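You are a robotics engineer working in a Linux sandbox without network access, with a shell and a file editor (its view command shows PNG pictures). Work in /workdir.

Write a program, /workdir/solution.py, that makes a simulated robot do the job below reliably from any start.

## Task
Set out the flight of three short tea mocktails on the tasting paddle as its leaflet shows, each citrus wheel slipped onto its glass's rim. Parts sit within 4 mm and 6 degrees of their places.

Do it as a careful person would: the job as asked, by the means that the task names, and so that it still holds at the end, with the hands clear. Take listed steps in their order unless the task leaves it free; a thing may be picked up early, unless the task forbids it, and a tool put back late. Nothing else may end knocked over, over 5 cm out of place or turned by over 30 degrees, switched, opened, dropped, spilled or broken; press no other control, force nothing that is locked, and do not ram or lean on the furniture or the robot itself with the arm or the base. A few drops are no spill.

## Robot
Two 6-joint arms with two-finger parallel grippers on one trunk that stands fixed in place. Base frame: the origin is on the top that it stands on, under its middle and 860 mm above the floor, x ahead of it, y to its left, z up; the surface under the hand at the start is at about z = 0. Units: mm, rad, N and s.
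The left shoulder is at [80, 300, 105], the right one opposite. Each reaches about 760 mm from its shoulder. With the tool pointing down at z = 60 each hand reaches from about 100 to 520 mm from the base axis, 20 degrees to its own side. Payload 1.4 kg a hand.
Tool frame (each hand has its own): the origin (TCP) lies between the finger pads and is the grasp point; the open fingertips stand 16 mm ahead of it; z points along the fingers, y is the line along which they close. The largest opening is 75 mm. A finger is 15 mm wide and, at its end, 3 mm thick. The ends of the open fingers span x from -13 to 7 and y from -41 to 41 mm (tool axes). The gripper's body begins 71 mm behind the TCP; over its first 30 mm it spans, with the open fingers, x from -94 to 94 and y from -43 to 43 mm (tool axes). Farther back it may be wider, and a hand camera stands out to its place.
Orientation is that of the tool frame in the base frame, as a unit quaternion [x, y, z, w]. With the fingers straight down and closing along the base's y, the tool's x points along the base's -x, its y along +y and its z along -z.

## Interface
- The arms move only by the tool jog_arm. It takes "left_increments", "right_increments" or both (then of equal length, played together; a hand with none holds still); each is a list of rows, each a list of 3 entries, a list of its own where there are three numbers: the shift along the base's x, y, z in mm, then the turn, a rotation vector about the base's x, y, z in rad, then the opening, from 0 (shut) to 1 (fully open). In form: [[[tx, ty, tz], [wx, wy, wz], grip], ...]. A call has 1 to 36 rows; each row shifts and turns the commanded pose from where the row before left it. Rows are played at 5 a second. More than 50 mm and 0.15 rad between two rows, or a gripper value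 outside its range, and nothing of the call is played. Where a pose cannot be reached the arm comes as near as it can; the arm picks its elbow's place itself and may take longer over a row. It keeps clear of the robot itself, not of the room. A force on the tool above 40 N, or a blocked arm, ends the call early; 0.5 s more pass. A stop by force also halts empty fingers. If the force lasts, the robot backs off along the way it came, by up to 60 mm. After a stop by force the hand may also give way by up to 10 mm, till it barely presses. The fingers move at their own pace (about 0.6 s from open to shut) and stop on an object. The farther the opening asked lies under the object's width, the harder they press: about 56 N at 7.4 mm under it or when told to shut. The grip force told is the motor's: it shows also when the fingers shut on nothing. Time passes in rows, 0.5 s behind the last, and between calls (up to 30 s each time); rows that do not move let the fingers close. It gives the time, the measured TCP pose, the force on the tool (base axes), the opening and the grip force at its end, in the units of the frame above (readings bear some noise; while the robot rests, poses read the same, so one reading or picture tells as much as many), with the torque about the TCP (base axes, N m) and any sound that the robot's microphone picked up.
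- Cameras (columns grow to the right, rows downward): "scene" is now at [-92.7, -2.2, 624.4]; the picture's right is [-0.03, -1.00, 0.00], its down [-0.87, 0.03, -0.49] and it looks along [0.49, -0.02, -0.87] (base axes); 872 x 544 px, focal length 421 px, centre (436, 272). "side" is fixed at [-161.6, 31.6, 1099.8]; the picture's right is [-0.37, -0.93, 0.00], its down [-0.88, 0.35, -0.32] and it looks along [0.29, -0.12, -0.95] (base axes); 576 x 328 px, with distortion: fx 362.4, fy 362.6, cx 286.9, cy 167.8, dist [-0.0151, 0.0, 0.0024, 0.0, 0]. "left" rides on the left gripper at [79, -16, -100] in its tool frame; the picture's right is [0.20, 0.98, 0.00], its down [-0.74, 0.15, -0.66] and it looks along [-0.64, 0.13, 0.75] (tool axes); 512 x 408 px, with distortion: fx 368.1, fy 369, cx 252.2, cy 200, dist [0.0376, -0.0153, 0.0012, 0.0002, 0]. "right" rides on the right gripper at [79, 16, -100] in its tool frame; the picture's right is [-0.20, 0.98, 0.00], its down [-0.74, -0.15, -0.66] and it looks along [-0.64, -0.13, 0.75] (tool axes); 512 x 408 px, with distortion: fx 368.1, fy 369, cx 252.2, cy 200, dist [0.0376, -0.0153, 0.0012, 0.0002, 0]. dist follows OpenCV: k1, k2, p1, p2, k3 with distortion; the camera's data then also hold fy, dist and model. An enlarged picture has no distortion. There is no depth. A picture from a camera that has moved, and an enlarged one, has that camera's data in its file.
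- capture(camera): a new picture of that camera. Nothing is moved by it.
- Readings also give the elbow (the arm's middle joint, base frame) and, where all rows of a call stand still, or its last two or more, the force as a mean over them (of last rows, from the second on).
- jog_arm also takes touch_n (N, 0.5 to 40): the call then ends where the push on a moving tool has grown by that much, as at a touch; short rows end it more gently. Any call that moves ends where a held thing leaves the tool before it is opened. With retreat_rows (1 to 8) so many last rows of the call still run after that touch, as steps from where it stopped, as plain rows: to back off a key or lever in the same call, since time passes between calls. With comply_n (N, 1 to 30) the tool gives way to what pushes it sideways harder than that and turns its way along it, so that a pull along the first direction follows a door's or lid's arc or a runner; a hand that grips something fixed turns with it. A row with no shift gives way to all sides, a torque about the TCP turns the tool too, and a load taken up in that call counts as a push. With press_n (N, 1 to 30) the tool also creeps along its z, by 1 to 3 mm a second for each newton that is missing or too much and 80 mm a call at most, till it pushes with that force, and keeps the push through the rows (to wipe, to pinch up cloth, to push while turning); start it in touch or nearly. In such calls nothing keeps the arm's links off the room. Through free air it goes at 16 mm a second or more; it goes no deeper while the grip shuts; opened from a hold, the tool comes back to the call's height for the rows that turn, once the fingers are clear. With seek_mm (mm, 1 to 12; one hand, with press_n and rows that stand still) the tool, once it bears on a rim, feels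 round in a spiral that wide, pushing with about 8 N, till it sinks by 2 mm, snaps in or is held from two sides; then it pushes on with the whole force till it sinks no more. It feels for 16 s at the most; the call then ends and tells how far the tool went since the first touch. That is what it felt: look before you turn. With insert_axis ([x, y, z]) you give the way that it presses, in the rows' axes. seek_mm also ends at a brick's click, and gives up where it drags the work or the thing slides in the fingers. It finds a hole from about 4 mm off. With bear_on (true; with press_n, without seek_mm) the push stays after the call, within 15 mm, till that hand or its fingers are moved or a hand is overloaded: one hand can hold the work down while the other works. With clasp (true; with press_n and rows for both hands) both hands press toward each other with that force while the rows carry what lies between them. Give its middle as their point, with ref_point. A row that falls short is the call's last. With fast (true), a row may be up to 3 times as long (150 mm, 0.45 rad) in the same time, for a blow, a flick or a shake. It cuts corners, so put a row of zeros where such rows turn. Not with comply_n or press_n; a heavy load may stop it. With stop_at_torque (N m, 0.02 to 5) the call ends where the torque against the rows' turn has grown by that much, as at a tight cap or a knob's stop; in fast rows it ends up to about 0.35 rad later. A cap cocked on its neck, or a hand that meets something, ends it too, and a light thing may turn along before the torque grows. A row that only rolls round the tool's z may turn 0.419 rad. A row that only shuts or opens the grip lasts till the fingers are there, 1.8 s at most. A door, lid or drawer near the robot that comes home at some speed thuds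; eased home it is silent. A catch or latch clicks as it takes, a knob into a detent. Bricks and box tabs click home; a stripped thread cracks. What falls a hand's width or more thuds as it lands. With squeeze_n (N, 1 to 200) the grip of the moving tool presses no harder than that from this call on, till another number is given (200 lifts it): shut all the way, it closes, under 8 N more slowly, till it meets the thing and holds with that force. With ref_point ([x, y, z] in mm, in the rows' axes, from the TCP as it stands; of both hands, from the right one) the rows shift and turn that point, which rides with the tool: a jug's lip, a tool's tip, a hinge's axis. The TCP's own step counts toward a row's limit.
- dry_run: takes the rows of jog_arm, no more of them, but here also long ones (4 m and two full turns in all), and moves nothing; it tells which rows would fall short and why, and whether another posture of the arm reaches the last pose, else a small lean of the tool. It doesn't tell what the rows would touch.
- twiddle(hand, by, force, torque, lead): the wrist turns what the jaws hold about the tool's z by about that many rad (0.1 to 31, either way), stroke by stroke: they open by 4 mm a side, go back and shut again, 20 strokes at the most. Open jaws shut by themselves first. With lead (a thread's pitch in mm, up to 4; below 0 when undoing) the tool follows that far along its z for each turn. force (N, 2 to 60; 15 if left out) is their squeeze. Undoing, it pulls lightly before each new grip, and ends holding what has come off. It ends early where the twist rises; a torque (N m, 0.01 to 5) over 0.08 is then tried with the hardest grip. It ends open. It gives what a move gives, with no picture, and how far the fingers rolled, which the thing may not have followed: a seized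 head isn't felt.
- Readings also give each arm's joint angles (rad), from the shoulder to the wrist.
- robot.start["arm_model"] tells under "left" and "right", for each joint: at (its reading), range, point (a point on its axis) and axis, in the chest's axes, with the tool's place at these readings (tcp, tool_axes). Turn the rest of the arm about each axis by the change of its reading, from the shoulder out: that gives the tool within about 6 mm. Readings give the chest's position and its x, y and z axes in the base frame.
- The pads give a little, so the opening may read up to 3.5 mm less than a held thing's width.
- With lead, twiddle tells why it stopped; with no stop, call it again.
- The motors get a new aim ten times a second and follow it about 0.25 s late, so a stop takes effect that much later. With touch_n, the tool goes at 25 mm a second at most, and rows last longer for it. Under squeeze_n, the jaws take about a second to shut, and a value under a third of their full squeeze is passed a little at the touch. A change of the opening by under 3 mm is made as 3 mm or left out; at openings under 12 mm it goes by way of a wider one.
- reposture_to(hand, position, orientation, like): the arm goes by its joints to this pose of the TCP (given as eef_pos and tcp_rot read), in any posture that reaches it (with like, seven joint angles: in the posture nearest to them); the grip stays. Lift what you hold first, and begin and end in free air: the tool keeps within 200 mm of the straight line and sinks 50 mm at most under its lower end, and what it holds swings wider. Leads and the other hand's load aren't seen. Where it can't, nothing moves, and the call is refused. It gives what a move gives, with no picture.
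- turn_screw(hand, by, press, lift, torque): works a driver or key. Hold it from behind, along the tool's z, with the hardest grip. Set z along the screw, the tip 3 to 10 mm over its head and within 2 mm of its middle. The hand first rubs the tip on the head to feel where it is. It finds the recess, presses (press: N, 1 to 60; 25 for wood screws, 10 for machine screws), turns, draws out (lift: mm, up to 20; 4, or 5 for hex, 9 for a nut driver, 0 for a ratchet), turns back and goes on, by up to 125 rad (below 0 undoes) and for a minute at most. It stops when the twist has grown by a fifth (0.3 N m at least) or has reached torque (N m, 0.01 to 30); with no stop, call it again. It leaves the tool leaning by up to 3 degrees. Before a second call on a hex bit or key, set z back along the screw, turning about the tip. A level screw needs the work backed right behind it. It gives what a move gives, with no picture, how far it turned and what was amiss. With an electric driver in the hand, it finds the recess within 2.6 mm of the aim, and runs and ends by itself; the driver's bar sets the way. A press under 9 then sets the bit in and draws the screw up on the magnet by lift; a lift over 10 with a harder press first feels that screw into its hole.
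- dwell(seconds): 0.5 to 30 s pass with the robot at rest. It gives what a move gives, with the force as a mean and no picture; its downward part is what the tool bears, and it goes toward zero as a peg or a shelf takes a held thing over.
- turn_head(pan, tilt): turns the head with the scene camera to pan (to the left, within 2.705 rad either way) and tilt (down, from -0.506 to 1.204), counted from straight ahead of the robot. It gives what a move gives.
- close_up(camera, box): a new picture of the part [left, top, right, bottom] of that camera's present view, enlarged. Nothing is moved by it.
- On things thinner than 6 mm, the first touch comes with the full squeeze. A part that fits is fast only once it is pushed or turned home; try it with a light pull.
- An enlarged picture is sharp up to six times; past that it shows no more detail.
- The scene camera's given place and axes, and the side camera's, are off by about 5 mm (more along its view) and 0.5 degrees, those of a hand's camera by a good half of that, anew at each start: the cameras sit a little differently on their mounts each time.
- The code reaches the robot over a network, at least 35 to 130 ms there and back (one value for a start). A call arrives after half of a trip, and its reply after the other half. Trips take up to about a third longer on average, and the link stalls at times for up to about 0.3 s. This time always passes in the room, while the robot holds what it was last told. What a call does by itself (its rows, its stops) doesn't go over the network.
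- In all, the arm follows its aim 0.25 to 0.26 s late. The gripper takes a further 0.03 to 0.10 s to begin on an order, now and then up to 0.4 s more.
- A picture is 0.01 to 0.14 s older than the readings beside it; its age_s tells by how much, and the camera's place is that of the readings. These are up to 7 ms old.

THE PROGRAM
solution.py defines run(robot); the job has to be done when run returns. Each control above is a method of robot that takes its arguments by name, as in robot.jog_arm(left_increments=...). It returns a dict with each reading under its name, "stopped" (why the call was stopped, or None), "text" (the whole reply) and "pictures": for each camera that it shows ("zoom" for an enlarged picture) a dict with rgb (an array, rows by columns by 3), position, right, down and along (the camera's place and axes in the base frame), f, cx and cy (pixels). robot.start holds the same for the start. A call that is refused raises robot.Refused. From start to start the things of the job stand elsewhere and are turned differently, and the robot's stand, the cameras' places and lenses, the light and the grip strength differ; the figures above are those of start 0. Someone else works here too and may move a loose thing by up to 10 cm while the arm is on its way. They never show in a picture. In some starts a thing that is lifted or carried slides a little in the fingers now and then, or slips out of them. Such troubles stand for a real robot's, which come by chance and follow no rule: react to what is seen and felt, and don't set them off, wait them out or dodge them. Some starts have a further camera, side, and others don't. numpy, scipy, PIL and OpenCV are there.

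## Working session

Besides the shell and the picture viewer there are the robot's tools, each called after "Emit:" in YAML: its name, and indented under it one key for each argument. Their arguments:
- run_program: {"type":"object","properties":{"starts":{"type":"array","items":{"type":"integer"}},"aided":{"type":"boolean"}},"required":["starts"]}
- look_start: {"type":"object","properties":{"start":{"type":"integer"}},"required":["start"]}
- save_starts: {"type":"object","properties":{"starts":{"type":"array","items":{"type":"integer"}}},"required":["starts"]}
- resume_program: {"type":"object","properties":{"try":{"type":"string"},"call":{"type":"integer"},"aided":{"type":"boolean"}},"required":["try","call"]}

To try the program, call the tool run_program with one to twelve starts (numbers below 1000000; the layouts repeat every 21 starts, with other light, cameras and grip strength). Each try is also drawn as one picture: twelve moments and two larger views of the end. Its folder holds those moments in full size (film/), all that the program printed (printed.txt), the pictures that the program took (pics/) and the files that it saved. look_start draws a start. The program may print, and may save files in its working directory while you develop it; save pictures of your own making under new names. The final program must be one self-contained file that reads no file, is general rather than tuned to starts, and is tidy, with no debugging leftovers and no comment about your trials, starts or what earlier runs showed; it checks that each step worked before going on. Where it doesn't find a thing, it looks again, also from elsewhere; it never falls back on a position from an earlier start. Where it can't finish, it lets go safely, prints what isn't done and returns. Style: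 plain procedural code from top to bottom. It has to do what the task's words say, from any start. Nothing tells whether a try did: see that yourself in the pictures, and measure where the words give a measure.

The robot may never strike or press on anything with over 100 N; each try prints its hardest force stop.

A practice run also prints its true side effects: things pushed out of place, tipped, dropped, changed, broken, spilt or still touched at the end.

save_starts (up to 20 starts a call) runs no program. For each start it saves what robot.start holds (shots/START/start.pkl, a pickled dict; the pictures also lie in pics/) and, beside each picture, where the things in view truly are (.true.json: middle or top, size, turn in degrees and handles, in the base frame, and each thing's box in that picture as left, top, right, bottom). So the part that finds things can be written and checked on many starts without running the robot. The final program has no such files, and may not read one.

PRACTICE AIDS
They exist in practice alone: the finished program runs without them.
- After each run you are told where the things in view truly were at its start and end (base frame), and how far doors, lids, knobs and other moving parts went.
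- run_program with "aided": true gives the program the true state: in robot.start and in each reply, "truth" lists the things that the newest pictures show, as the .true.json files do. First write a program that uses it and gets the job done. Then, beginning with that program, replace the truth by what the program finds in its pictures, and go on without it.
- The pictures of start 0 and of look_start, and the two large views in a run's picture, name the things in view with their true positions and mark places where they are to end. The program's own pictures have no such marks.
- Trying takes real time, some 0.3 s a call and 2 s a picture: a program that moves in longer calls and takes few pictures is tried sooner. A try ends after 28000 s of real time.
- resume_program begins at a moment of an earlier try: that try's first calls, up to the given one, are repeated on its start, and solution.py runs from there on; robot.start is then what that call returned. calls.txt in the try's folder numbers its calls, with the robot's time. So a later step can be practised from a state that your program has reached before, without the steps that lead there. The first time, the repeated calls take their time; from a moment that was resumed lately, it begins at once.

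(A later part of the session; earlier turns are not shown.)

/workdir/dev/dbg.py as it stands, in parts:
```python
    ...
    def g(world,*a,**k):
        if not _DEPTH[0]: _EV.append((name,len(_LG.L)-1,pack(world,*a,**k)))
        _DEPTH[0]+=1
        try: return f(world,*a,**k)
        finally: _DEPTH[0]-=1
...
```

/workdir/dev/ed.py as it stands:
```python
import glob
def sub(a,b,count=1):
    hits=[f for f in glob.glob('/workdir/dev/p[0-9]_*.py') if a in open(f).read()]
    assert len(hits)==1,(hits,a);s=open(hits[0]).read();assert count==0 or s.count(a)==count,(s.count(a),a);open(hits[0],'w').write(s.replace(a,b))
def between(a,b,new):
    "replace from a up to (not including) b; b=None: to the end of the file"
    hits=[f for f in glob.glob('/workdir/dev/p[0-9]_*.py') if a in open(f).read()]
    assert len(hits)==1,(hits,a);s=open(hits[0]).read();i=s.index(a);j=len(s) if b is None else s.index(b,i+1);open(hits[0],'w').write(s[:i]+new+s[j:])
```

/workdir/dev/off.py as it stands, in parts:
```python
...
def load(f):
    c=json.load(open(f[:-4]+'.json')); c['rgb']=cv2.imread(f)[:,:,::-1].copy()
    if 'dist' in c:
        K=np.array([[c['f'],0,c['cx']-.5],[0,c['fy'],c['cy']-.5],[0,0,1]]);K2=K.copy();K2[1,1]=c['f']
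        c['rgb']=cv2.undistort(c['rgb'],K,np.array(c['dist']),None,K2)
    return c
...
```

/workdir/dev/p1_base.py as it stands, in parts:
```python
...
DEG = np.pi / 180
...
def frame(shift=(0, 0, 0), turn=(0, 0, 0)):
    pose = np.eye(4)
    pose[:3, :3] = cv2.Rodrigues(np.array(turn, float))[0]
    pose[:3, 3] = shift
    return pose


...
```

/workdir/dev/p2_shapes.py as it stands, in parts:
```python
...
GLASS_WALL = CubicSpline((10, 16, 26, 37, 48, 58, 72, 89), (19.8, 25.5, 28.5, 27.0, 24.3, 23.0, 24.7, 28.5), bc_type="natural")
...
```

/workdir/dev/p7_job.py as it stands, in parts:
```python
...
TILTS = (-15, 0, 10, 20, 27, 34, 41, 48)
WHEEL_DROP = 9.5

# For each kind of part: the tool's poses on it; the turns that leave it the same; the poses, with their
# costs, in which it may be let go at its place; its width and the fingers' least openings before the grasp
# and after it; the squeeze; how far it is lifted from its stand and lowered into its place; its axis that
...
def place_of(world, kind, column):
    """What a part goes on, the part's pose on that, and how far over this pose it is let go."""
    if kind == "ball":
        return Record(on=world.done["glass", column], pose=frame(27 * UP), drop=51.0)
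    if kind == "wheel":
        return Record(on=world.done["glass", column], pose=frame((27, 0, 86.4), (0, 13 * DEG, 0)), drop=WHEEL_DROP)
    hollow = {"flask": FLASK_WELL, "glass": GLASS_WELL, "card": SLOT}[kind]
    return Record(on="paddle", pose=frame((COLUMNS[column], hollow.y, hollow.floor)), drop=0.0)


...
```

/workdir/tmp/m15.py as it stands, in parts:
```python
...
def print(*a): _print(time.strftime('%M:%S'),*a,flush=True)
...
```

```bash
cd /workdir; export OMP_NUM_THREADS=1 OPENBLAS_NUM_THREADS=1; python3 tmp/w3.py 029 032 | cut -c1-200; sed -n 136,165p dev/p2_shapes.py; sed -n 100,215p dev/p4_see.py
```

```text
029 68 or20 e-1.0,+0.3 t-0.8,+0.8 y+1 z10>+1,+2 | le10 e-1.2,+0.2 t-0.9,+0.3 y+0 z11>+0,+1 | li10 e+0.2,-0.0 t-0.8,-0.2 y+1 z11>-1,+0
029 69 or10 e+0.4,-0.0 t+0.2,-0.6 y+0 z11>-1,+1 | le0 e-0.8,+0.4 t-0.5,-1.2 y-1 z11>-2,+0 | li10 e-0.2,-1.4 t-0.3,-1.2 y+0 z11>-2,-2
029 70 or20 e+0.2,+0.8 t+0.8,+0.6 y+1 z9>+1,+1 G | le0 e+0.4,+0.1 t+0.1,+0.4 y-1 z11>-0,-4 | li10 e-1.0,-0.4 t-1.3,-0.0 y+0 z11>+1,+1
029 71 or0 e-0.9,-0.2 t-0.3,-0.5 y+0 z11>-1,-3 | le10 e-1.1,-0.0 t-1.1,-0.7 y-1 z11>-1,+0 | li10 e+0.0,+0.5 t+0.5,+0.3 y+0 z10>+0,-2
029 74 or34 e+0.7,-0.2 t+0.1,-0.0 y+0 z8>-0,+3 G | le10 e-0.3,-0.9 t-0.1,+0.5 y+1 z10>-0,+2 | li10 e-1.0,+0.0 t-0.4,+0.5 y+0 z11>+1,+1
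029 75 or10 e-0.4,-0.1 t-1.4,+0.0 y+0 z10>+0,+1 | le0 e-1.1,-0.1 t-0.4,-1.0 y-0 z9>+0,+0 | li10 e+0.3,+0.1 t+0.1,-0.3 y+0 z10>+0,+2
029 76 or0 e-0.1,+1.4 t+0.4,+0.8 y+1 z10>+1,+0 G | le0 e-0.4,+0.2 t-0.5,-0.5 y+0 z11>-1,+1 | li10 e-0.2,-0.4 t-0.8,-1.0 y+0 z10>-1,-3
029 77 li15 e-1.2,+0.2 t-1.2,+0.2 y+1 z10>+0,+0 | le10 e-0.4,-0.2 t-0.3,-0.4 y+0 z10>+0,-2 | or10 e-0.9,-0.9 t+0.1,-0.4 y+0 z10>-1,-2
029 78 or15 e-0.5,+0.9 t+0.3,+2.4 y+0 z12>+3,+4 | le10 e-0.4,+0.6 t-0.8,+0.7 y+1 z11>+2,+0 | li10 e-0.1,+0.1 t-0.6,-0.0 y+1 z10>-0,-2
029 81 or15 e+0.2,+0.2 t+0.6,+0.6 y+0 z9>+1,+3 | le10 e-0.5,+0.4 t-1.0,+0.0 y+0 z11>-0,+1 | li10 e-0.6,+0.8 t-0.1,-0.2 y+1 z11>+1,+0
029 82 or34 e-1.1,+0.5 t-0.0,-2.2 y+0 z10>-2,-1 | le10 e-0.0,+0.7 t-0.3,+0.3 y+0 z12>+0,-3 | li10 e-1.0,+0.5 t-0.6,-1.0 y+0 z10>-1,+0
029 88 or13 e-0.3,-0.4 t+0.7,+1.9 y+1 z10>+2,+0 G | le10 e-0.7,-0.0 t-1.0,+0.3 y+1 z9>-0,+1 | li0 e-0.5,+0.4 t-0.8,-1.9 y+0 z13>-2,-3
32_ 00 or10 e-0.8,-0.2 t-0.1,+0.8 y-2 z7>+0,+0 | le0 e-1.3,-0.2 t-1.1,+0.5 y-1 z10>+0,-1 | li10 e-1.7,-0.1 t-0.6,-0.2 y+0 z11>+0,+1
32_ 01 or10 e+0.4,+0.7 t-0.9,-0.5 y+1 z9>+0,-2 | le10 e-0.6,-0.5 t-0.9,-0.5 y+0 z10>-1,-1 | li10 e-0.1,-0.3 t-0.8,-0.5 y+0 z10>-1,-1
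32_ 09 or13 e-0.6,-0.2 t+0.5,+1.1 y+1 z10>+1,+4 G | le10 e-1.8,+0.8 t-1.5,+0.7 y+1 z10>+1,+1 | li10 e-1.6,+0.4 t-1.3,-0.5 y+0 z11>-0,+0
032 70 or20 e-0.5,+1.5 t-0.1,+0.3 y+1 z11>+1,+0 | le10 e-1.7,-0.2 t-0.4,-0.5 y+0 z11>-0,+0 | li10 e-0.6,-0.4 t-0.0,-0.2 y+1 z10>-0,-2
032 84 or10 e-1.0,+0.5 t+0.3,-0.7 y+0 z12>-1,+1 | le15 e-1.6,-0.0 t-1.4,-0.0 y+0 z11>-0,+1 | li10 e-1.2,+0.6 t-1.1,-1.2 y+0 z11>-1,+0
032 85 or0 e-0.6,-0.1 t-0.2,-0.5 y-1 z9>-1,+1 | le10 e-0.5,-0.1 t+0.0,-0.5 y+0 z10>-1,+1 | li10 e-1.4,-0.6 t-1.2,-0.5 y+0 z10>-1,+4
032 93 or0 e-1.0,-0.2 t-0.4,+0.1 y+0 z11>-1,-2 | le0 e-0.7,-0.4 t-0.4,-0.4 y+0 z10>+0,-3 | li10 e-0.9,+0.2 t-0.2,+0.6 y+2 z10>+0,+1
032 95 or34 e-1.0,-0.4 t-1.5,-0.3 y+0 z11>-0,+0 | le10 e-2.6,+1.1 t-1.1,+1.7 y+1 z14>+2,+4 | li10 e-1.1,+0.9 t-1.4,+0.8 y+1 z11>+2,+2
032 97 or10 e-0.5,+1.0 t-0.6,-0.5 y+0 z10>+0,-1 | le0 e-1.4,-0.4 t-1.1,-0.5 y+0 z11>-1,+0 | li10 e-0.7,-0.6 t-1.2,-0.3 y+1 z10>-1,-1
032 99 or15 e-1.9,+0.3 t-0.4,+2.0 y+0 z12>+3,+1 | le10 e-1.4,+2.0 t-1.4,+0.5 y+0 z12>+1,+1 | li10 e-1.1,+0.6 t-1.2,+0.2 y+1 z12>+1,-1
orange wheel bias r,t; est r,t; jitter; true r; seat [ 0.39  0.   -0.51  0.24  0.52 -0.12  0.72] [0.71 1.14 0.6  0.6  0.15 0.61 0.5 ]
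lemon wheel bias r,t; est r,t; jitter; true r; seat [ 0.18 -0.17 -0.91  0.16  0.53 -0.74  0.53] [0.49 0.66 0.67 0.61 0.12 0.47 0.48]
lime wheel bias r,t; est r,t; jitter; true r; seat [ 0.02 -0.35 -0.71  0.05  0.53 -0.69  0.58] [0.51 0.73 0.56 0.53 0.09 0.51 0.5 ]


# The share of its width that a wheel keeps between the fingers.
WHEEL_SQUASH = 0.963


def wheel_outline(eye):
    """The wheel's faces look along y, and its slit opens downward."""
    face, open_view = 3.0 * np.sign(eye[1]), abs(unit(eye)[1]) > 0.25
    near, far, *pith = [circle(radius, y, 40)[:, [0, 2, 1, 3, 5, 4]]
                        for radius, y in ((21, face), (21, -face), (19, face), (16.8, face))]
    far = far[((eye - far[:, :3]) * far[:, :3])[:, [0, 2]].sum(1) > 0]
    rind = flanks([(21, -3), (21, 3)], eye[[0, 2, 1]], 1.7)[:, [0, 2, 1, 3, 5, 4]]
    rims = np.vstack([near, far, rind] + pith * int(open_view))
    slit = [line((2.4 * side, face, 3), (2.4 * side, face, -16), 2) for side in (-1, 1)]
    spokes = [line(*carried(frame(turn=(0, angle, 0)), np.array([(x, face, 7), (x, face, 16)])))
              for angle in np.arange(-144, 145, 36) * DEG for x in (-0.35, 0.35)]
    return np.vstack([rims[(rims[:, 2] > 0) | (abs(rims[:, 0]) > 4.5)]] + (slit + spokes) * int(open_view))


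def card_outline(eye):
    """The card's printed face looks along -y; its origin is the middle of its lower edge."""
    face, end = np.sign(eye[1]), 28 * np.sign(eye[0])
    corners = [(-28, face, 0), (28, face, 0), (28, face, 40), (-28, face, 40)]
    rows = [line(corners[k - 1], corners[k], 3) for k in range(4)] + [line((-28, -face, 40), (28, -face, 40), 3)]
    return np.vstack(rows + [line((end, -face, 0), (end, -face, 40), 3)] * int(abs(eye[0]) > 28))


def tray_outline(eye):
    corners = [(-87, -26, 14), (87, -26, 14), (87, 26, 14), (-87, 26, 14)]
    peaks = (profile[:, 1:-1] >= profile[:, :-2]) & (profile[:, 1:-1] > profile[:, 2:])
    strength = peaks * profile[:, 1:-1] ** 2 / (profile[:, 1:-1] ** 2 + 2)
    chosen = (strength * np.exp(-0.5 * (steps[1:-1] / reach) ** 2)).argmax(1)
    before, at, after = [profile[np.arange(len(pixels)), chosen + k] for k in range(3)]
    between = np.clip(0.5 * (before - after) / (before - 2 * at + after - 1e-6), -0.5, 0.5)
    return steps[chosen + 1] + between * (steps[1] - steps[0]), strength[np.arange(len(pixels)), chosen]


def fit_outline(world, picture, outline_for, slack, relative, cov):
    """Fits an outline, starting from its pose in the camera's frame and that pose's uncertainty.

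    Gives the change of pose, the evidence for the Kalman step, and the share of the outline that
    lies on edges; or None where too little of it is in view.
    """
    cov = cov + np.diag(spread(0.05, 0.01) ** 2)
    edge = outline_for(relative)
    if len(edge) < 12:
        return None
    change = search_near(world, picture, edge, relative, cov)
    edge = outline_for(relative @ nudge(change))
    if len(edge) < 12:
        return None
    noise = np.hypot(0.7, slack * picture.f / carried(relative, edge[:, :3])[:, 2].mean())
    for reach in noise * np.array([2.0, 1.6, 1.3, 1.2]):
        pixels, normals, slopes = drawn(picture, edge, relative @ nudge(change))
        offsets, strength = nearest_edges(picture, pixels, normals, reach)
        offsets = offsets + slopes @ change
        for _ in range(3):
            weights = strength / (1 + ((offsets - slopes @ change) / noise) ** 2) ** 2
            scaled = weights / noise ** 2 / np.hypot(1, weights.sum() / 25)
            information, pull = slopes.T @ (slopes * scaled[:, None]), slopes.T @ (scaled * offsets)
            change = np.linalg.solve(information + inv(cov), pull)
    return Record(change=change, information=information, pull=pull, support=weights.mean(), count=len(edge), edge=edge)


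def covers(world, camera, thing):
    """The bodies that may hide a thing from a camera."""
    bodies = [body for hand in SIDE for body in robot_bodies(world, hand, hand != camera)]
    for other in known_things(world):
        if other is not thing and (other.kind, thing.kind) != ("glass", "ball"):
            pose = pose_of(world, other.name) @ frame(-3 * UP * (other.kind == "paddle"))
            bodies += [(pose, body) for body in other.shape.solids[:2 - (other.kind == "glass")]]
    return bodies


def visible_outline(world, picture, thing):
    """A function that gives the part of a thing's outline that is in view and not covered."""
    camera = camera_pose(world, picture.camera)
    bodies = covers(world, picture.camera, thing) + [(pose_of(world, thing.name), body) for body in thing.stand]
    squash = WHEEL_SQUASH if thing.kind == "wheel" and thing.parent in SIDE else 1.0

    def outline_for(relative):
        edge = thing.shape.outline(inv(relative)[:3, 3]) * (squash, 1, 1, 1, 1, 1)
        points = carried(relative, edge[:, :3])
        pixels = project(picture, points)
        seen = (points[:, 2] > 20) & (pixels > 4).all(1) & (pixels < picture.size - 4).all(1)
        return edge[seen & ~hidden(carried(camera, points), camera[:3, 3], bodies)]
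    return outline_for


def as_seen(world, camera, name):
    """The pose of a hand or a thing in a camera's frame, and how that changes with the estimate."""
    return sensitivity(world, lambda x: inv(camera_pose(world, camera, x)) @ pose_of(world, name, x))


def allow_slip(world, thing, shift=(1.2, 0.3, 1.2), turn=(0.6, 2.5, 0.8)):
    """Allows for a held thing having slid by about so much, along and about the tool's axes."""
    loosen(world, thing.name, spread(shift, turn if thing.kind != "ball" else 0), grip_on(world, thing))


def observe(world, picture, thing):
    """Fits a thing to a picture and, where the fit is good, takes it into the estimate.

    Gives the share of its outline that lies on edges; not a number where too little is in view to tell.
    """
    relative, slopes = as_seen(world, picture.camera, thing.name)
    fit = fit_outline(world, picture, visible_outline(world, picture, thing), thing.shape.slack,
                      relative, slopes @ world.cov @ slopes.T)
    if fit and fit.support >= thing.shape.least_support:
        update(world, slopes, fit.information, fit.pull)
    elif not fit or fit.count < 0.4 * len(thing.shape.outline(inv(relative)[:3, 3])):
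        return np.nan
    return fit.support


def observe_fingers(world, picture):
    """Finds how a hand's camera sits on its mount, from the open fingers in its picture."""
    relative, slopes = as_seen(world, picture.camera, picture.camera)
    fit = fit_outline(world, picture, lambda pose: fingers_outline(inv(pose)[:3, 3]), 0.15,
                      relative, slopes @ world.cov @ slopes.T)
    if fit.support < 0.45:
        return False
    update(world, slopes, fit.information, fit.pull)
    return True


def verdict(world, pictures, thing):
    """True where any picture shows a thing in its place, else False where any should, else None.

    A thing in the fingers or on its place is also sought farther around, which counts where it fits clearly better.
    """
    x, cov = world.x.copy(), world.cov.copy()
    supports = np.array([observe(world, picture, thing) for picture in pictures])
    for order in (1, -1)[:len(pictures)] if thing.parent else ():
        kept, world.x, world.cov = (world.x, world.cov), x.copy(), cov.copy()
        if thing.parent in SIDE:
            allow_slip(world, thing, (5, 0.5, 5), (1.5, 9, 2))
        elif thing.kind == "card":
            loosen(world, thing.name, spread((2.5, 0.4, 1), (6, 0.7, 0.7)))
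        else:
            loosen(world, thing.name, spread((3.5, 3.5, 2), (5, 5, 5 * (thing.kind == "wheel"))))
        again = np.array([observe(world, picture, thing) for picture in pictures[::order]])[::order]
        if np.nan_to_num([again, supports], nan=thing.shape.least_support).sum(1) @ (1, -1) > 0.1 + 0.05 * len(pictures):
            supports = again
        else:
            world.x, world.cov = kept
```

```bash
cd /workdir; export OMP_NUM_THREADS=1 OPENBLAS_NUM_THREADS=1; python3 tmp/w4.py 023 026 027 028 029 032 | cut -c1-1500; grep -n "GLASS_WALL\|GLASS_PROFILE" dev/p2_shapes.py | head -5; python3 - <<'EOF'
exec(open('/workdir/dev/off.py').read())
for z in range(66,91,2): print(z,round(float(GLASS_WALL(z)),2),round(27.5+(z-86.4)*np.tan(13*DEG),2),end=' | ')
EOF
```

```text
196
no touch: -2.1 -1.9 -1.9 -1.9 -1.8 -1.8 -1.8 -1.7 -1.7 -1.7 -1.6 -1.5 -1.5 -1.5 -1.5 -1.5 -1.4 -1.4 -1.4 -1.4 -1.4 -1.4 -1.4 -1.4 -1.3 -1.3 -1.3 -1.3 -1.2 -1.2 -1.2 -1.2 -1.2 -1.2 -1.2 -1.2 -1.1 -1.1 -1.1 -1.1 -1.1 -1.1 -1.1 -1.1 -1.1 -1.1 -1.1 -1.0 -1.0 -1.0 -1.0 -1.0 -1.0 -1.0 -1.0 -1.0 -1.0 -0.9 -0.9 -0.9 -0.9 -0.9 -0.9 -0.9 -0.9 -0.9 -0.9 -0.9 -0.9 -0.8 -0.8 -0.8 -0.8 -0.8 -0.8 -0.8 -0.8 -0.8 -0.8 -0.8 -0.8 -0.8 -0.8 -0.7 -0.7 -0.7 -0.7 -0.7 -0.7 -0.7 -0.7 -0.6 -0.6 -0.6 -0.6 -0.6 -0.6 -0.6 -0.6 -0.6 -0.5 -0.5 -0.5 -0.5 -0.5 -0.5 -0.5 -0.5 -0.5 -0.5 -0.5 -0.5 -0.5 -0.4 -0.4 -0.4 -0.4 -0.4 -0.4 -0.4 -0.4 -0.4 -0.4 -0.4 -0.4 -0.3 -0.3 -0.3 -0.3 -0.3 -0.3 -0.3 -0.3 -0.3 -0.3 -0.2 -0.2 -0.2 -0.2 -0.2 -0.2 -0.2 -0.1 -0.1 -0.1 -0.1 -0.1 -0.1 -0.1 -0.1 -0.1 -0.1 -0.1 -0.0 -0.0 -0.0 -0.0 -0.0 +0.0 +0.0 +0.0 +0.0 +0.1 +0.1 +0.1 +0.1 +0.2 +0.2 +0.2 +0.2 +0.3 +0.3 +0.3 +0.4 +0.4 +0.4 +0.4 +0.5 +0.5 +0.5 +0.6 +0.9 +1.0 +1.0 +1.1 +1.1 +40.1 +41.5
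touch m-1.5 o-0.0 l20 z100 ball -10 027_start45or
touch m-0.3 o-0.4 l12 z100 ball +10 029_start70or
touch m+0.0 o+0.0 l13 z98 ball +9 32_start109or
touch m+0.2 o+0.1 l12 z94 ball +3 029_start74or
touch m+0.9 o+0.9 l13 z102 ball +11 029_start88or
touch m+0.9 o+0.7 l12 z99 ball +10 029_start76or
touch m+1.0 o+1.0 l13 z94 ball +9 028_start67or
touch m+32.7 o+33.3 l16 z111 ball -3 /023_start1or
121:GLASS_WALL = CubicSpline((10, 16, 26, 37, 48, 58, 72, 89), (19.8, 25.5, 28.5, 27.0, 24.3, 23.0, 24.7, 28.5), bc_type="natural")
122:GLASS_PROFILE = [(GLASS_WALL(z), z) for z in np.arange(10, 89, 0.5)]
126:    return np.vstack([circle(28.8, 90, 40), circle(27.0, 90, 40), flanks(GLASS_PROFILE, eye, 3.0),
66 23.61 22.79 | 68 23.93 23.25 | 70 24.3 23.71 | 72 24.7 24.18 | 74 25.11 24.64 | 76 25.54 25.1 | 78 25.98 25.56 | 80 26.42 26.02 | 82 26.88 26.48 | 84 27.34 26.95 | 86 27.8 27.41 | 88 28.27 27.87 | 90 28.73 28.33 | 
```

```bash
cd /workdir; export OMP_NUM_THREADS=1 OPENBLAS_NUM_THREADS=1; grep -o "frame((-[0-9.]*, 0, -WHEEL_DROP)\|frame((0, 0, -WHEEL_DROP)\|-WHEEL_DROP \* UP" bak_028_dev/p7* bak_029_dev/p7*; cat > tmp/w5.py <<'EOF'
import sys,glob,pickle,re,numpy as np
rows=[]
AIM={'029':-0.6,'032':-1.2}
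for run in AIM:
  for d in sorted(glob.glob('/workdir/runs/%s*'%run)):
    L=pickle.load(open(d+'/log.pkl','rb'));txt=open(d+'/log.txt').read()
    p=[t for t in [r['truth'] for n,k,r in L if len(r.get('truth',[]))>12][-1] if 'paddle' in t['name']][0];an=np.radians(p['yaw']);R=np.array([[np.cos(an),-np.sin(an),0],[np.sin(an),np.cos(an),0],[0,0,1]])
    for a,name,v in re.findall(r'\[(\d+)\]\s+release (\w+ wheel) \[([^\]]*)\]',txt):
        a=int(a);S=[];v=[float(x) for x in v.split()];gt=0
        hand,tl=re.findall(r'== %s \d (\w+) \S+ tilt (\d+)'%name,txt)[-1]
        for i in range(a-24,a):
            if L[i][0]!='jog_arm': continue
            T=L[i][2]['truth'];w=[t for t in T if t['name']==name];G=[t for t in T if t['name'].endswith('glass')]
            if not w or not G: continue
            w=w[0];g=min(G,key=lambda g:np.linalg.norm(np.subtract(g['centre'],w['centre'])));u=np.subtract(w['centre'],g['centre'])@R;r=np.hypot(*u[:2]);z=u[2]+45
            if r>45 or z>112: continue
            S.append((r-(27+(z-86.4)*np.tan(np.radians(13))),z-86.4));c=g['centre'];gt=max(gt,g['tilt'])
        if len(S)>2:
            m=np.mean(S[-6:],0);reach=np.hypot(c[0]-80,c[1]+300*(1 if hand=='right' else -1))
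            er=v[0]-v[2]*np.tan(np.radians(13))
            rows.append((reach,name.startswith('or'),m[0]-AIM[run],er-AIM[run],m[0]-er,S[-1][1]-9.5-v[2],gt))
A=np.array(rows,float);A=A[np.argsort(A[:,0])];np.set_printoptions(precision=2,suppress=True,linewidth=200)
print('reach orange true-aim est-aim true-est zerr touch')
for k in range(0,len(A),11): print(A[k:k+11].mean(0),A[k:k+11,2:6].std(0))
for j,n in ((2,'true-aim'),(3,'est-aim'),(4,'true-est')):
    for X,nm in ((np.c_[np.ones(len(A)),(A[:,0]-400)/100],'reach'),(np.c_[np.ones(len(A)),A[:,1]],'orange'),(np.c_[np.ones(len(A)),(A[:,0]-400)/100,A[:,1]],'both')):
        b=np.linalg.lstsq(X,A[:,j],rcond=None)[0];print(n,nm,b,round((A[:,j]-X@b).std(),2))
EOF
python3 tmp/w5.py; grep -n "def glide" -A48 dev/p5_move.py
```

```text
bak_028_dev/p7_job.py:frame((-0.6, 0, -WHEEL_DROP)
bak_029_dev/p7_job.py:frame((-0.6, 0, -WHEEL_DROP)
reach orange true-aim est-aim true-est zerr touch
[254.33   0.18   0.33   0.1    0.23  -0.21   0.  ] [0.37 0.56 0.7  0.38]
[323.48   0.     0.22   0.08   0.14   0.13   0.  ] [0.45 0.51 0.48 0.52]
[372.3    0.18   0.12  -0.06   0.18   0.14   0.  ] [0.37 0.45 0.46 0.55]
[408.75   0.36   0.28  -0.08   0.37   0.25   0.09] [0.47 0.63 0.48 1.11]
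[464.22   0.27  -0.05  -0.03  -0.02   0.1    0.  ] [0.43 1.02 1.04 0.73]
[537.76   1.     0.92   0.46   0.45   0.94   0.36] [0.55 0.7  0.73 1.15]
true-aim reach [0.31 0.13] 0.52
true-aim orange [0.1 0.6] 0.46
true-aim both [ 0.09 -0.03  0.62] 0.46
est-aim reach [0.08 0.11] 0.69
est-aim orange [-0.09  0.49] 0.66
est-aim both [-0.09 -0.02  0.51] 0.66
true-est reach [0.23 0.02] 0.7
true-est orange [0.19 0.11] 0.69
true-est both [ 0.19 -0.01  0.11] 0.69
63:def glide(world, hand, goal, point, way, stride, tolerance=None, turning=False, give=18.0):
64-    """Moves a point that rides with the tool along a way, to where it is with the tool at goal.
65-
66-    The joints jump where they turn back but run true while they keep going, so the move is made
67-    in short strides that each take out a share of the drift. It ends early where it is blocked.
68-    Gives how far the point still is from its place, along the way and aside of it.
69-    """
70-    target, asked, first = carried(goal, point), 0.0, None
71-    for _ in range(40):
72-        tool = pose_of(world, hand)
73-        at = carried(tool, point)
74-        ahead = (target - at) @ way
75-        aside = target - at - ahead * way
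76-        first = ahead if first is None else first
77-        if ahead < 0.8 and (tolerance is None or norm(aside) < tolerance) or asked - (first - ahead) > give:
78-            break
79-        advance = np.clip(ahead, 0, stride / (1 + norm(aside) / 3))
80-        turn = turn_of(goal @ inv(tool))
81-        turn = 0.4 * turn * (turning and norm(turn) > 0.8 * DEG) / max(1, norm(turn) / 0.1)
82-        moved = frame(at + advance * way + 0.6 * aside / max(1, norm(aside) / 8), turn) @ frame(-at) @ tool
83-        step = steps_between([joints_pose(world, hand, pose) for pose in (tool, moved)])
84-        jog(world, hand, step)
85-        asked += advance
86-    return ahead, norm(aside)
87-
88-
89-def joints_pose(world, hand, tool):
90-    """The pose that the robot reads where the tool truly has this one."""
91-    joints = joints_for(arm_model(world, hand), tool)
92-    if np.isnan(joints).any():
93-        raise Trouble(f"the {hand} arm is too short")
94-    return forward(FEET[hand], joints)
95-
96-
97-# ---------------------------------------------------------------- keeping clear
98-
99-def packed(bodies):
100-    return Record(planes=[(body.planes @ inv(pose)).T for pose, body in bodies],
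101-                  middles=np.array([carried(pose, body.middle) for pose, body in bodies]),
102-                  radii=np.array([body.radius for _, body in bodies]))
103-
104-
105-def surroundings(world, hand, without=None, margins=BARE):
106-    """An arm's model, with all that it has to keep clear of while the other arm is parked."""
107-    things = [thing for thing in known_things(world)
108-              if thing is not without and thing.parent not in SIDE and not (thing.kind == "ball" and thing.parent)]
109-    other_arm = arm_bodies(FEET[OTHER[hand]], parked(OTHER[hand]))
110-    bodies = thing_bodies(world, things) + world.fixtures + other_arm
111-    if without is not None:
```

```bash
cd /workdir; awk '/== lemon wheel/,/sits lemon wheel/' runs/032_start95/log.txt | grep -v "paddle\|s glass" | cut -c1-150 | tail -22; cat > tmp/w6.py <<'EOF'
import sys,pickle,numpy as np
d,name,a,b=sys.argv[1],sys.argv[2],int(sys.argv[3]),int(sys.argv[4])
L=pickle.load(open(d+'/log.pkl','rb'))
for i in range(a,b):
    if L[i][0]!='jog_arm': continue
    T=L[i][2]['truth'];w=[t for t in T if t['name']==name][0];g=min([t for t in T if t['name'].endswith('glass')],key=lambda g:np.linalg.norm(np.subtract(g['centre'],w['centre'])))
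    print(i,np.subtract(w['centre'],g['centre']),w['tilt'],w['yaw'],g['tilt'],np.round(L[i][2]['right_eef_pos'],1),np.round(L[i][2]['right_ft_force'],1))
EOF
a=$(grep "release lemon wheel" runs/032_start95/log.txt | sed 's/^\[\([0-9]*\).*/\1/'); python3 tmp/w6.py runs/032_start95 "lemon wheel" $((a-18)) $((a+5))
```

```text
    r lemon wheel  0.48/169 [ 0.4 -0.8  0.6 -0.2 -0.1 -0.1] err [  1.2 -11.1   0.5] tilt 0/0.0
[769]   glide 0.6 0.6 in 7
    r lemon wheel  0.45/169 [-0.2 -0.4  0.5 -0.1 -0.  -0.1] err [  1.2 -11.1   0.5] tilt 0/0.0
[775]   glide 0.6 0.9 in 5
[776]   shut 39.9 4.5
[784]   glide -0.5 0.8 in 8
    r lemon wheel  0.52/170 [ 0.1 -0.2  0.8  0.2  0.5 -0.1] err [  1.6 -11.3   1.8] tilt 0/0.6
[787]   travel right [300.2  56.9 143.5] miss [-1.4 -1.3  2.2]
    r lemon wheel  0.48/170 [ 0.  -0.1  0.2  0.2 -0.5 -0.1] err [  5.1 -10.2  -0.1] tilt 12/11.8
    r glass 6  0.30/106 [ 0.3  0.2 -0.2 -0.   0.   0. ] err [  7.2 -11.3  -0. ] tilt 0/0.1
    r lemon wheel  0.41/168 [-0.  -0.1  0.1  0.  -0.1 -0. ] err [  5.8 -11.6   0.8] tilt 12/11.4
[799]   glide -1.5 0.4 in 9
    r glass 6  0.41/106 [ 0.2 -0.1 -0.1  0.  -0.   0.1] err [  7.2 -11.3  -0. ] tilt 0/0.1
    r lemon wheel  0.38/170 [-0. -0.  0.  0. -0.  0.] err [  6.2 -11.5   0.9] tilt 13/12.4
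[814]   glide 4.7 0.8 in 13
    r glass 6 NO 0.24/115 [-0.2  0.1 -0.   0.  -0.  -0. ] err [  7.2 -11.3  -0. ] tilt 0/0.1
    r lemon wheel  0.38/170 [-0.1 -0.2  0.2  0.1 -0.1  0.2] err [  5.4 -10.    1.5] tilt 13/13.0
[816]   release lemon wheel [-2.6  1.1  5.4  0.4  0.1  0.5] grip [ -0.1  -0.1 -15.5]
[825]   glide 0.5 0.9 in 8
    r glass 6  0.42/102 [-0.   0.3 -0.1 -0.   0.  -0.1] err [  7.2 -11.3  -0. ] tilt 0/0.1
    r lemon wheel  0.39/190 [ 1.   0.2  1.3 -0.9  1.9  3.2] err [  5.6 -11.4   1.4] tilt 13/14.8
[827]   sits lemon wheel True [ 1.   0.3  1.2 -0.9  1.9  3.2]
798 [  1. -33.  71.] 13 -88.0 0 [296.1  75.  133.2] [4.4 6.9 3.3]
799 [  1. -33.  71.] 13 -88.0 0 [295.7  75.6 133.2] [-0.7 -0.3 -2.9]
802 [  1. -33.  71.] 13 -88.0 0 [295.4  75.5 133. ] [5.  6.8 2. ]
803 [  1. -33.  70.] 13 -88.0 0 [295.4  76.2 131.6] [4.3 3.1 1.8]
804 [  2. -33.  69.] 13 -88.0 0 [295.7  76.6 131.2] [ 0.1  0.8 -0.4]
805 [  2. -32.  69.] 13 -88.0 0 [296.   77.7 131. ] [0.9 0.9 1.2]
806 [  2. -32.  66.] 13 -88.0 0 [295.5  77.2 127.4] [2.8 3.  2.5]
807 [  3. -31.  66.] 13 -88.0 0 [296.3  78.  127.2] [0.6 2.2 2.3]
808 [  2. -32.  63.] 13 -88.0 0 [295.7  77.3 124.7] [2.9 3.6 1.8]
809 [  3. -31.  63.] 13 -88.0 0 [295.7  78.6 124.3] [-1.2 -3.7  1.1]
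810 [  2. -31.  61.] 13 -88.0 0 [295.5  79.  122.8] [1.1 0.8 1.2]
811 [  2. -30.  60.] 13 -88.0 0 [294.9  79.4 121.2] [2.  1.4 2.7]
812 [  2. -30.  58.] 13 -88.0 0 [295.4  79.8 119.4] [0.8 0.5 1.5]
813 [  2. -29.  57.] 13 -88.0 0 [295.8  80.1 118.1] [-0.2 -1.2  1.9]
814 [  3. -29.  55.] 13 -88.0 0 [296.2  80.4 117. ] [-0.2 -0.6  1.2]
817 [  2. -28.  41.] 13 -85.0 0 [296.7  81.2 115.8] [1.2 0.7 1.5]
818 [  2. -28.  41.] 13 -85.0 0 [296.5  81.6 117.1] [-0.4 -1.9 -2.8]
819 [  2. -28.  41.] 13 -85.0 0 [296.3  81.6 120.7] [ 0.7  1.2 -2.5]
820 [  2. -28.  41.] 13 -85.0 0 [296.2  79.2 123.9] [-0.5 -0.8 -2.4]
```

```bash
cd /workdir; PYTHONPATH=dev python3 - <<'EOF'
from ed import *
sub("WHEEL_DROP = 9.5\n","""WHEEL_DROP = 9.5
# How far from its glass's axis each column's wheel is aimed, so that the slit's inner lip passes the wall freely.
WHEEL_RADII = (26.3, 26.9, 26.9)
""")
sub("pose=frame((27, 0, 86.4), (0, 13 * DEG, 0)), drop=WHEEL_DROP)","pose=frame((WHEEL_RADII[column], 0, 86.4), (0, 13 * DEG, 0)),\n                      drop=WHEEL_DROP)")
EOF
cat dev/p1_base.py dev/p2_shapes.py | cut -c1-170
```

```text
"""Sets out the flight of three tea mocktails on the tasting paddle, in the leaflet's order.

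The outline of every part is known. Outlines are fitted to enlarged pictures, and each fit
updates one common estimate of where the parts, the cameras and the soft arms truly are.
Each part is taken with a grasp that keeps clear of its neighbours, lined up over its place
by sight, lowered, let go and looked at again. Units are mm, rad and N.
"""
from contextlib import suppress
from types import SimpleNamespace as Record

import cv2
import numpy as np
from numpy.linalg import inv, norm
from scipy.interpolate import CubicSpline
from scipy.spatial import ConvexHull
from scipy.spatial.transform import Rotation

DEG = np.pi / 180
UP = np.array([0.0, 0.0, 1.0])
SIDE = {"left": 1, "right": -1}
OTHER = {"left": "right", "right": "left"}


class Trouble(Exception):
    """A step did not go as it should."""


# ---------------------------------------------------------------- frames

def frame(shift=(0, 0, 0), turn=(0, 0, 0)):
    pose = np.eye(4)
    pose[:3, :3] = cv2.Rodrigues(np.array(turn, float))[0]
    pose[:3, 3] = shift
    return pose


def nudge(six):
    return frame(six[:3], six[3:])


def turn_of(pose):
    return Rotation.from_matrix(pose[:3, :3]).as_rotvec()


def six_of(pose):
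    return np.r_[pose[:3, 3], turn_of(pose)]


def carried(pose, points):
    return np.asarray(points, float) @ pose[:3, :3].T + pose[:3, 3]


def unit(vectors):
    return vectors / (norm(vectors, axis=-1, keepdims=True) + 1e-9)


def lean_of(pose):
    return np.arccos(np.clip(pose[2, 2], -1, 1))


def yaw_of(pose):
    return np.arctan2(pose[1, 0], pose[0, 0])


def hand_turn(heading, tilt):
    """Fingers down, leaning forward by tilt, with the hand's camera looking along heading."""
    return frame(turn=heading * UP) @ frame(turn=(0, np.pi - tilt, 0))


# ---------------------------------------------------------------- the arms

# Joints: swing, shoulder, elbow, wrist pitch, wrist yaw, roll.
LINKS = np.array([264.0, 252.3, 73.7])
ELBOW_BEND = 0.2401
SHOULDER = np.array([20.0, 0.0, 105.0])
WRIST_TO_TCP = np.array([44.3, 0.0, 166.6])
JOINT_LOW = np.array([-2.5, -1.53, 0.68, -1.535, -1.53, -2.06])
JOINT_HIGH = np.array([2.5, 2.05, 3.05, 1.535, 1.53, 2.06])
FEET = {hand: frame((60, 300 * side, 0)) for hand, side in SIDE.items()}


def arm_points(foot, joints):
    """The shoulder, the elbow and the two joints of the wrist, of an arm whose foot has this pose."""
    pitch = np.cumsum(joints[1:4]) - [0, ELBOW_BEND, 0]
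    steps = LINKS[:, None] * np.array([np.sin(pitch), np.zeros(3), np.cos(pitch)]).T
    return carried(foot @ frame(turn=joints[0] * UP), np.cumsum(np.vstack([SHOULDER, steps]), 0))


def forward(foot, joints):
    pose = (foot @ frame(turn=joints[0] * UP) @ frame(turn=(0, joints[1:4].sum(), 0))
            @ frame(turn=(joints[4], 0, 0)) @ frame(turn=joints[5] * UP))
    pose[:3, 3] = arm_points(foot, joints)[3] + pose[:3, :3] @ WRIST_TO_TCP
    return pose


def inverse(foot, tool):
    """The joint angles for a pose of the tool; not numbers where the arm is too short."""
    tool = inv(foot) @ tool
    wrist = carried(tool, -WRIST_TO_TCP)
    swing = np.arctan2(wrist[1], wrist[0])
    rest = frame(turn=-swing * UP) @ tool
    pitch = np.arctan2(rest[0, 2], rest[2, 2]) % (2 * np.pi)
    out = np.hypot(wrist[0], wrist[1]) - SHOULDER[0] - LINKS[2] * np.sin(pitch)
    rise = wrist[2] - SHOULDER[2] - LINKS[2] * np.cos(pitch)
    cosine = (out ** 2 + rise ** 2 - LINKS[0] ** 2 - LINKS[1] ** 2) / (2 * LINKS[0] * LINKS[1])
    bend = np.arccos(cosine) if abs(cosine) < 0.998 else np.nan
    shoulder = np.arctan2(out, rise) - np.arctan2(LINKS[1] * np.sin(bend), LINKS[0] + LINKS[1] * np.cos(bend))
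    elbow = bend + ELBOW_BEND
    return np.array([swing, shoulder, elbow, pitch - shoulder - elbow,
                     -np.arcsin(np.clip(rest[1, 2], -1, 1)), np.arctan2(rest[1, 0], rest[1, 1])])


def joint_room(joints):
    """How far the nearest joint is from its limit; negative where the pose is out of reach.

    The elbow counts half, since near its limit it adds little to the reach.
    """
    rooms = np.minimum(joints - JOINT_LOW, JOINT_HIGH - joints) * (1, 1, 0.5, 1, 1, 1)
    return -1.0 if np.isnan(joints).any() else rooms.min()


# ---------------------------------------------------------------- solids

def solid(corners, spacing=None):
    """A convex body: its bounding planes, points spread over its skin, and a sphere around it."""
    corners = np.array(corners, float)
    hull, middle = ConvexHull(corners), (corners.min(0) + corners.max(0)) / 2
    radius = norm(corners - middle, axis=1).max()
    spacing, points = spacing or max(4.0, radius / 6), []
    for a, b, c in corners[hull.simplices]:
        count = int(max(norm(a - b), norm(b - c), norm(c - a)) / spacing) + 1
        i, j = np.array([(i, j) for i in range(count + 1) for j in range(count + 1 - i)]).T / count
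        points.append(a + np.outer(i, b - a) + np.outer(j, c - a))
    points = np.vstack(points)
    skin = np.vstack([corners, corners.mean(0), points[np.unique(np.round(points / spacing), axis=0, return_index=True)[1]]])
    return Record(planes=np.unique(hull.equations.round(4), axis=0), skin=skin, middle=middle, radius=radius)


def box(xs, ys, zs):
    return solid([(x, y, z) for x in xs for y in ys for z in zs])


def ring(radius, z, count):
    angles = (np.arange(count) + 0.5) * 2 * np.pi / count
    return np.c_[radius * np.cos(angles), radius * np.sin(angles), np.full(count, float(z))]


def drum(profile, pose=np.eye(4)):
    return solid(carried(pose, np.vstack([ring(radius, z, 16) for radius, z in profile])))


def staves(low, high, wall, count=12):
    """A hollow cone between two rings, each given by its outer radius and its height."""
    rings = np.array([ring(radius - inward, z, count) for radius, z in (low, high) for inward in (-0.5, wall - 0.5)])
    return [solid(np.vstack([rings[:, k - 1], rings[:, k]])) for k in range(count)]


# ---------------------------------------------------------------- outlines
# An outline is an array of rows: a point on an edge and the edge's direction, in the part's
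# own frame. What is seen depends on the eye, which is given in the same frame.

def line(start, end, spacing=4.0):
    start, end = np.array(start, float), np.array(end, float)
    count = max(1, round(norm(end - start) / spacing))
    points = start + np.outer((np.arange(count) + 0.5) / count, end - start)
    return np.c_[points, np.tile(unit(end - start), (count, 1))]


def circle(radius, z, count=32, centre=(0, 0)):
    points = ring(radius, z, count)
    return np.c_[points + [*centre, 0], unit(np.cross(UP, points))]


def near_arc(radius, z, eye, count=32):
    edge = circle(radius, z, count)
    return edge[((eye - edge[:, :3])[:, :2] * edge[:, :2]).sum(1) > 0]


def flanks(profile, eye, spacing=4.0):
    """The two side contours of a body of revolution, whose profile has rows of radius and height."""
    radii, heights = np.transpose(profile)
    z, rows = np.arange(heights[0], heights[-1], 0.2), []
    radius = np.interp(z, heights, radii)
    slope = np.gradient(radius, z)
    cosine = (radius + slope * (eye[2] - z)) / np.hypot(eye[0], eye[1])
    for side in (-1, 1):
        angle = np.arctan2(eye[1], eye[0]) + side * np.arccos(np.clip(cosine, -1, 1))
        points = np.c_[radius * np.cos(angle), radius * np.sin(angle), z]
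        along = unit(np.cross(np.c_[np.cos(angle), np.sin(angle), -slope], eye - points))
        run = np.cumsum(abs((np.gradient(points, axis=0) * along).sum(1)) * (abs(cosine) < 1))
        rows.append(np.c_[points, along][np.diff(np.round(run / spacing), prepend=0) > 0])
    return np.vstack(rows)


def seen_in_hollow(edge, eye, within_mouth):
    """The rows of an edge below the paddle's top that are seen through the hollow's mouth."""
    points = edge[:, :3]
    share = (PADDLE_TOP - points[:, 2]) / (eye[2] - points[:, 2])
    return edge[within_mouth(points + share[:, None] * (eye - points))]


# The paddle's frame: x toward the handle, y toward the flasks' wells, z up from the table.
PADDLE_TOP = 18.0
CHAMFER = 1.5
COLUMNS = (-100.0, 0.0, 100.0)
FLASK_WELL = Record(y=48.7, radius=19.6, floor=8.0)
GLASS_WELL = Record(y=-17.7, radius=20.6, floor=12.0)
SLOT = Record(y=-63.9, half_length=28.8, half_width=1.3, floor=8.0)


def paddle_outline(eye):
    top, low = PADDLE_TOP, PADDLE_TOP - CHAMFER
    corners = [(-155, -78, top), (155, -78, top), (155, 78, top), (-155, 78, top)]
    rows = [line(corners[k - 1], corners[k], 10) for k in range(4)]
    for x in COLUMNS:
        for well in (FLASK_WELL, GLASS_WELL):
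            centre, mouth = (x, well.y), well.radius + CHAMFER
            rows.append(circle(mouth, top, 24, centre))
            rows.append(seen_in_hollow(circle(well.radius, low, 24, centre), eye,
                                       lambda at: norm(at[:, :2] - centre, axis=1) < mouth - 1.2))
        for rim, z in ((CHAMFER, top), (0, low)):
            a, b = SLOT.half_length + rim, SLOT.half_width + rim
            corners = np.array([(-a, -b, z), (a, -b, z), (a, b, z), (-a, b, z)]) + (x, SLOT.y, 0)
            edge = np.vstack([line(corners[k - 1], corners[k], 7) for k in range(4)])
            half = np.array([SLOT.half_length, SLOT.half_width]) + CHAMFER + (0.1 if rim else -1.0)
            rows.append(seen_in_hollow(edge, eye, lambda at: (abs(at[:, :2] - (x, SLOT.y)) < half).all(1)))
    return np.vstack(rows)


def flask_outline(eye):
    cork = [circle(9.0, 97, 20), flanks([(7.9, 88), (9.0, 97)], eye, 2.5), near_arc(7.6, 85.7, eye, 20)]
    body = [near_arc(19, 0, eye), flanks([(19.1, 0), (19.1, 52), (8.8, 70), (8.8, 83)], eye, 3.5)]
    tea = [near_arc(17, 3.5, eye, 20), flanks([(17.5, 44), (17.5, 52)], eye, 3), circle(13.5, 57, 24)]
    if norm(eye[:2]) < 0.5 * (eye[2] - 52):
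        shoulder = circle(19.1, 52, 40)
        sight = eye[:2] - shoulder[:, :2]
        beside_cork = norm(shoulder[:, :2] + sight * 45 / (eye[2] - 52), axis=1) > 10
        body.append(shoulder[beside_cork & ((sight * shoulder[:, :2]).sum(1) < 0)])
    return np.vstack(cork + body + tea + [near_arc(19.2, 44, eye), near_arc(19, 20.4, eye)])


GLASS_WALL = CubicSpline((10, 16, 26, 37, 48, 58, 72, 89), (19.8, 25.5, 28.5, 27.0, 24.3, 23.0, 24.7, 28.5), bc_type="natural")
GLASS_PROFILE = [(GLASS_WALL(z), z) for z in np.arange(10, 89, 0.5)]


def glass_outline(eye):
    return np.vstack([circle(28.8, 90, 40), circle(27.0, 90, 40), flanks(GLASS_PROFILE, eye, 3.0),
                      circle(18.8, 9.9, 40), near_arc(19.8, 0.3, eye)])


def ball_outline(eye):
    distance = norm(eye)
    across = unit(np.cross(eye, [1, 0.1, 0]))
    axes = np.array([across, np.cross(eye / distance, across), eye / distance])
    edge = circle(15 * np.sqrt(1 - (15 / distance) ** 2), 15 ** 2 / distance, 40)
    return np.c_[edge[:, :3] @ axes, edge[:, 3:] @ axes]


# The share of its width that a wheel keeps between the fingers.
WHEEL_SQUASH = 0.963


def wheel_outline(eye):
    """The wheel's faces look along y, and its slit opens downward."""
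    face, open_view = 3.0 * np.sign(eye[1]), abs(unit(eye)[1]) > 0.25
    near, far, *pith = [circle(radius, y, 40)[:, [0, 2, 1, 3, 5, 4]]
                        for radius, y in ((21, face), (21, -face), (19, face), (16.8, face))]
    far = far[((eye - far[:, :3]) * far[:, :3])[:, [0, 2]].sum(1) > 0]
    rind = flanks([(21, -3), (21, 3)], eye[[0, 2, 1]], 1.7)[:, [0, 2, 1, 3, 5, 4]]
    rims = np.vstack([near, far, rind] + pith * int(open_view))
    slit = [line((2.4 * side, face, 3), (2.4 * side, face, -16), 2) for side in (-1, 1)]
    spokes = [line(*carried(frame(turn=(0, angle, 0)), np.array([(x, face, 7), (x, face, 16)])))
              for angle in np.arange(-144, 145, 36) * DEG for x in (-0.35, 0.35)]
    return np.vstack([rims[(rims[:, 2] > 0) | (abs(rims[:, 0]) > 4.5)]] + (slit + spokes) * int(open_view))


def card_outline(eye):
    """The card's printed face looks along -y; its origin is the middle of its lower edge."""
    face, end = np.sign(eye[1]), 28 * np.sign(eye[0])
    corners = [(-28, face, 0), (28, face, 0), (28, face, 40), (-28, face, 40)]
    rows = [line(corners[k - 1], corners[k], 3) for k in range(4)] + [line((-28, -face, 40), (28, -face, 40), 3)]
    return np.vstack(rows + [line((end, -face, 0), (end, -face, 40), 3)] * int(abs(eye[0]) > 28))


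def tray_outline(eye):
    corners = [(-87, -26, 14), (87, -26, 14), (87, 26, 14), (-87, 26, 14)]
    return np.vstack([line(corners[k - 1], corners[k], 6) for k in range(4)])


def fingers_outline(eye):
    """The contours of the fully open fingertips, from the hand's own camera."""
    near = [(10.2, 49, -30), (9.9, 43.5, -16.8), (9.1, 39.5, 9.7), (5.8, 37.5, 14.9), (-3.8, 37.5, 15), (-16.2, 37.5, 0.5)]
    far = [(7.8, -49, -25.6), (8.6, -43.5, -15.4), (7.5, -39.5, 13), (6.1, -37.5, 14.3), (-4.6, -37.5, 14.1), (-19.8, -37.5, -3.3)]
    contours = np.array([near, far]) * (1, np.sign(eye[1]), 1)
    return np.vstack([line(start, end, 1.5) for contour in contours for start, end in zip(contour, contour[1:])])


# A finger's cross sections, from its tip back: z, least and most x, inner and outer y.
FINGER = np.array([(15.5, -5, 6.5, 0, 2.2), (-15, -33, 7.5, 0, 6.5), (-34, -58, 7.5, 1.5, 16), (-64, -94, 7.5, 3, 27)])


def finger_solid(first, side):
    return solid([(x, side * y, z) for z, x0, x1, y0, y1 in FINGER[first:first + 2] for x in (x0, x1) for y in (y0, y1)], 3.0)


FINGER_SOLIDS = {side: [finger_solid(first, side) for first in range(3)] for side in (-1, 1)}
HAND_SOLIDS = [box((-94, 7), (-45, 45), (-98, -64)), drum([(32, -190), (32, -98)], frame((-44.3, 0, 0)))]
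CAMERA_SOLIDS = {hand: [box((70, 104), sorted((-SIDE[hand], -35 * SIDE[hand])), (-126, -92)),
                        box((-15, 75), sorted((5 * SIDE[hand], -22 * SIDE[hand])), (-120, -105))] for hand in SIDE}

# For each kind of thing: its outline and how far that may be off; the least likeness for a find and
# the least share of the outline on edges for a fit; the height of its origin where it waits; the
# turns under which it looks different; points that show its colour; its solids and those of its stand.
SHAPES = {
    "paddle": Record(outline=paddle_outline, slack=0.15, least_score=0.5, least_support=0.18, height=0.0,
                     turns=np.arange(0, 360, 5) * DEG, patch=None,
                     solids=[box((-155, 155), (-78, 78), (0, 18)), box((155, 215), (-18, 18), (0, 18))], stand=[]),
    "tray": Record(outline=tray_outline, slack=0.8, least_score=0.65, least_support=0.25, height=0.0,
                   turns=np.arange(0, 180, 6) * DEG,
                   patch=np.array([(x, y, 14) for x in (-75, -25, 25, 75) for y in (-20, 20)]),
                   solids=[box((-87, 87), (-26, 26), (0, 14))], stand=[]),
    "flask": Record(outline=flask_outline, slack=0.25, least_score=0.36, least_support=0.25, height=0.0,
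                    turns=[0.0], patch=np.vstack([ring(11, z, 6) for z in (16, 28, 40)]),
                    solids=[drum([(19, 0), (19, 52), (9, 70)]), drum([(9.5, 70), (9.5, 97)])], stand=[]),
    "glass": Record(outline=glass_outline, slack=0.5, least_score=0.55, least_support=0.25, height=0.0,
                    turns=[0.0], patch=None,
                    solids=[drum([(20, 0), (28.5, 20), (28.5, 32), (22.7, 58)]), *staves((22.7, 58), (29, 90), 2.2)],
                    stand=[]),
    "ball": Record(outline=ball_outline, slack=0.2, least_score=0.6, least_support=0.3, height=15.0,
                   turns=[0.0], patch=np.vstack([ring(9, 0, 8), ring(4, 5, 4)]),
                   solids=[drum([(6, -14), (13, -8), (15, 0), (13, 8), (6, 14)])], stand=[]),
    "wheel": Record(outline=wheel_outline, slack=0.2, least_score=0.38, least_support=0.25, height=27.5,
                    turns=np.arange(0, 180, 10) * DEG,
                    patch=np.array([(20 * np.sin(a), 0, 20 * np.cos(a)) for a in np.linspace(-1.2, 1.2, 9)]),
                    solids=[drum([(21, -3), (21, 3)], frame(turn=(90 * DEG, 0, 0)))],
                    stand=[box((-1.5, 1.5), (-29, 29), (-27.5, 2)), box((-28, 28), (-29, 29), (-27.5, -23.5))]),
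    "card": Record(outline=card_outline, slack=0.2, least_score=0.48, least_support=0.22, height=6.0,
                   turns=np.arange(-180, 0, 10) * DEG,
                   patch=np.array([(x, 0, z) for x in (-24, -12, 0, 12, 24) for z in (17, 38)]),
                   solids=[box((-28, 28), (-1, 1), (0, 40))], stand=[box((-40, 40), (-16, 16), (-6, 11))]),
}
# The things on the table, the most telling ones first, each with its colour.
THINGS = [("paddle", None), ("tray", "black"), ("flask", "red"), ("flask", "yellow"), ("flask", "green"),
          *[("glass", None)] * 3, ("card", "red"), ("card", "yellow"), ("card", "green"),
          ("wheel", "lemon"), ("wheel", "lime"), ("wheel", "orange"), *[("ball", "white")] * 3]
```

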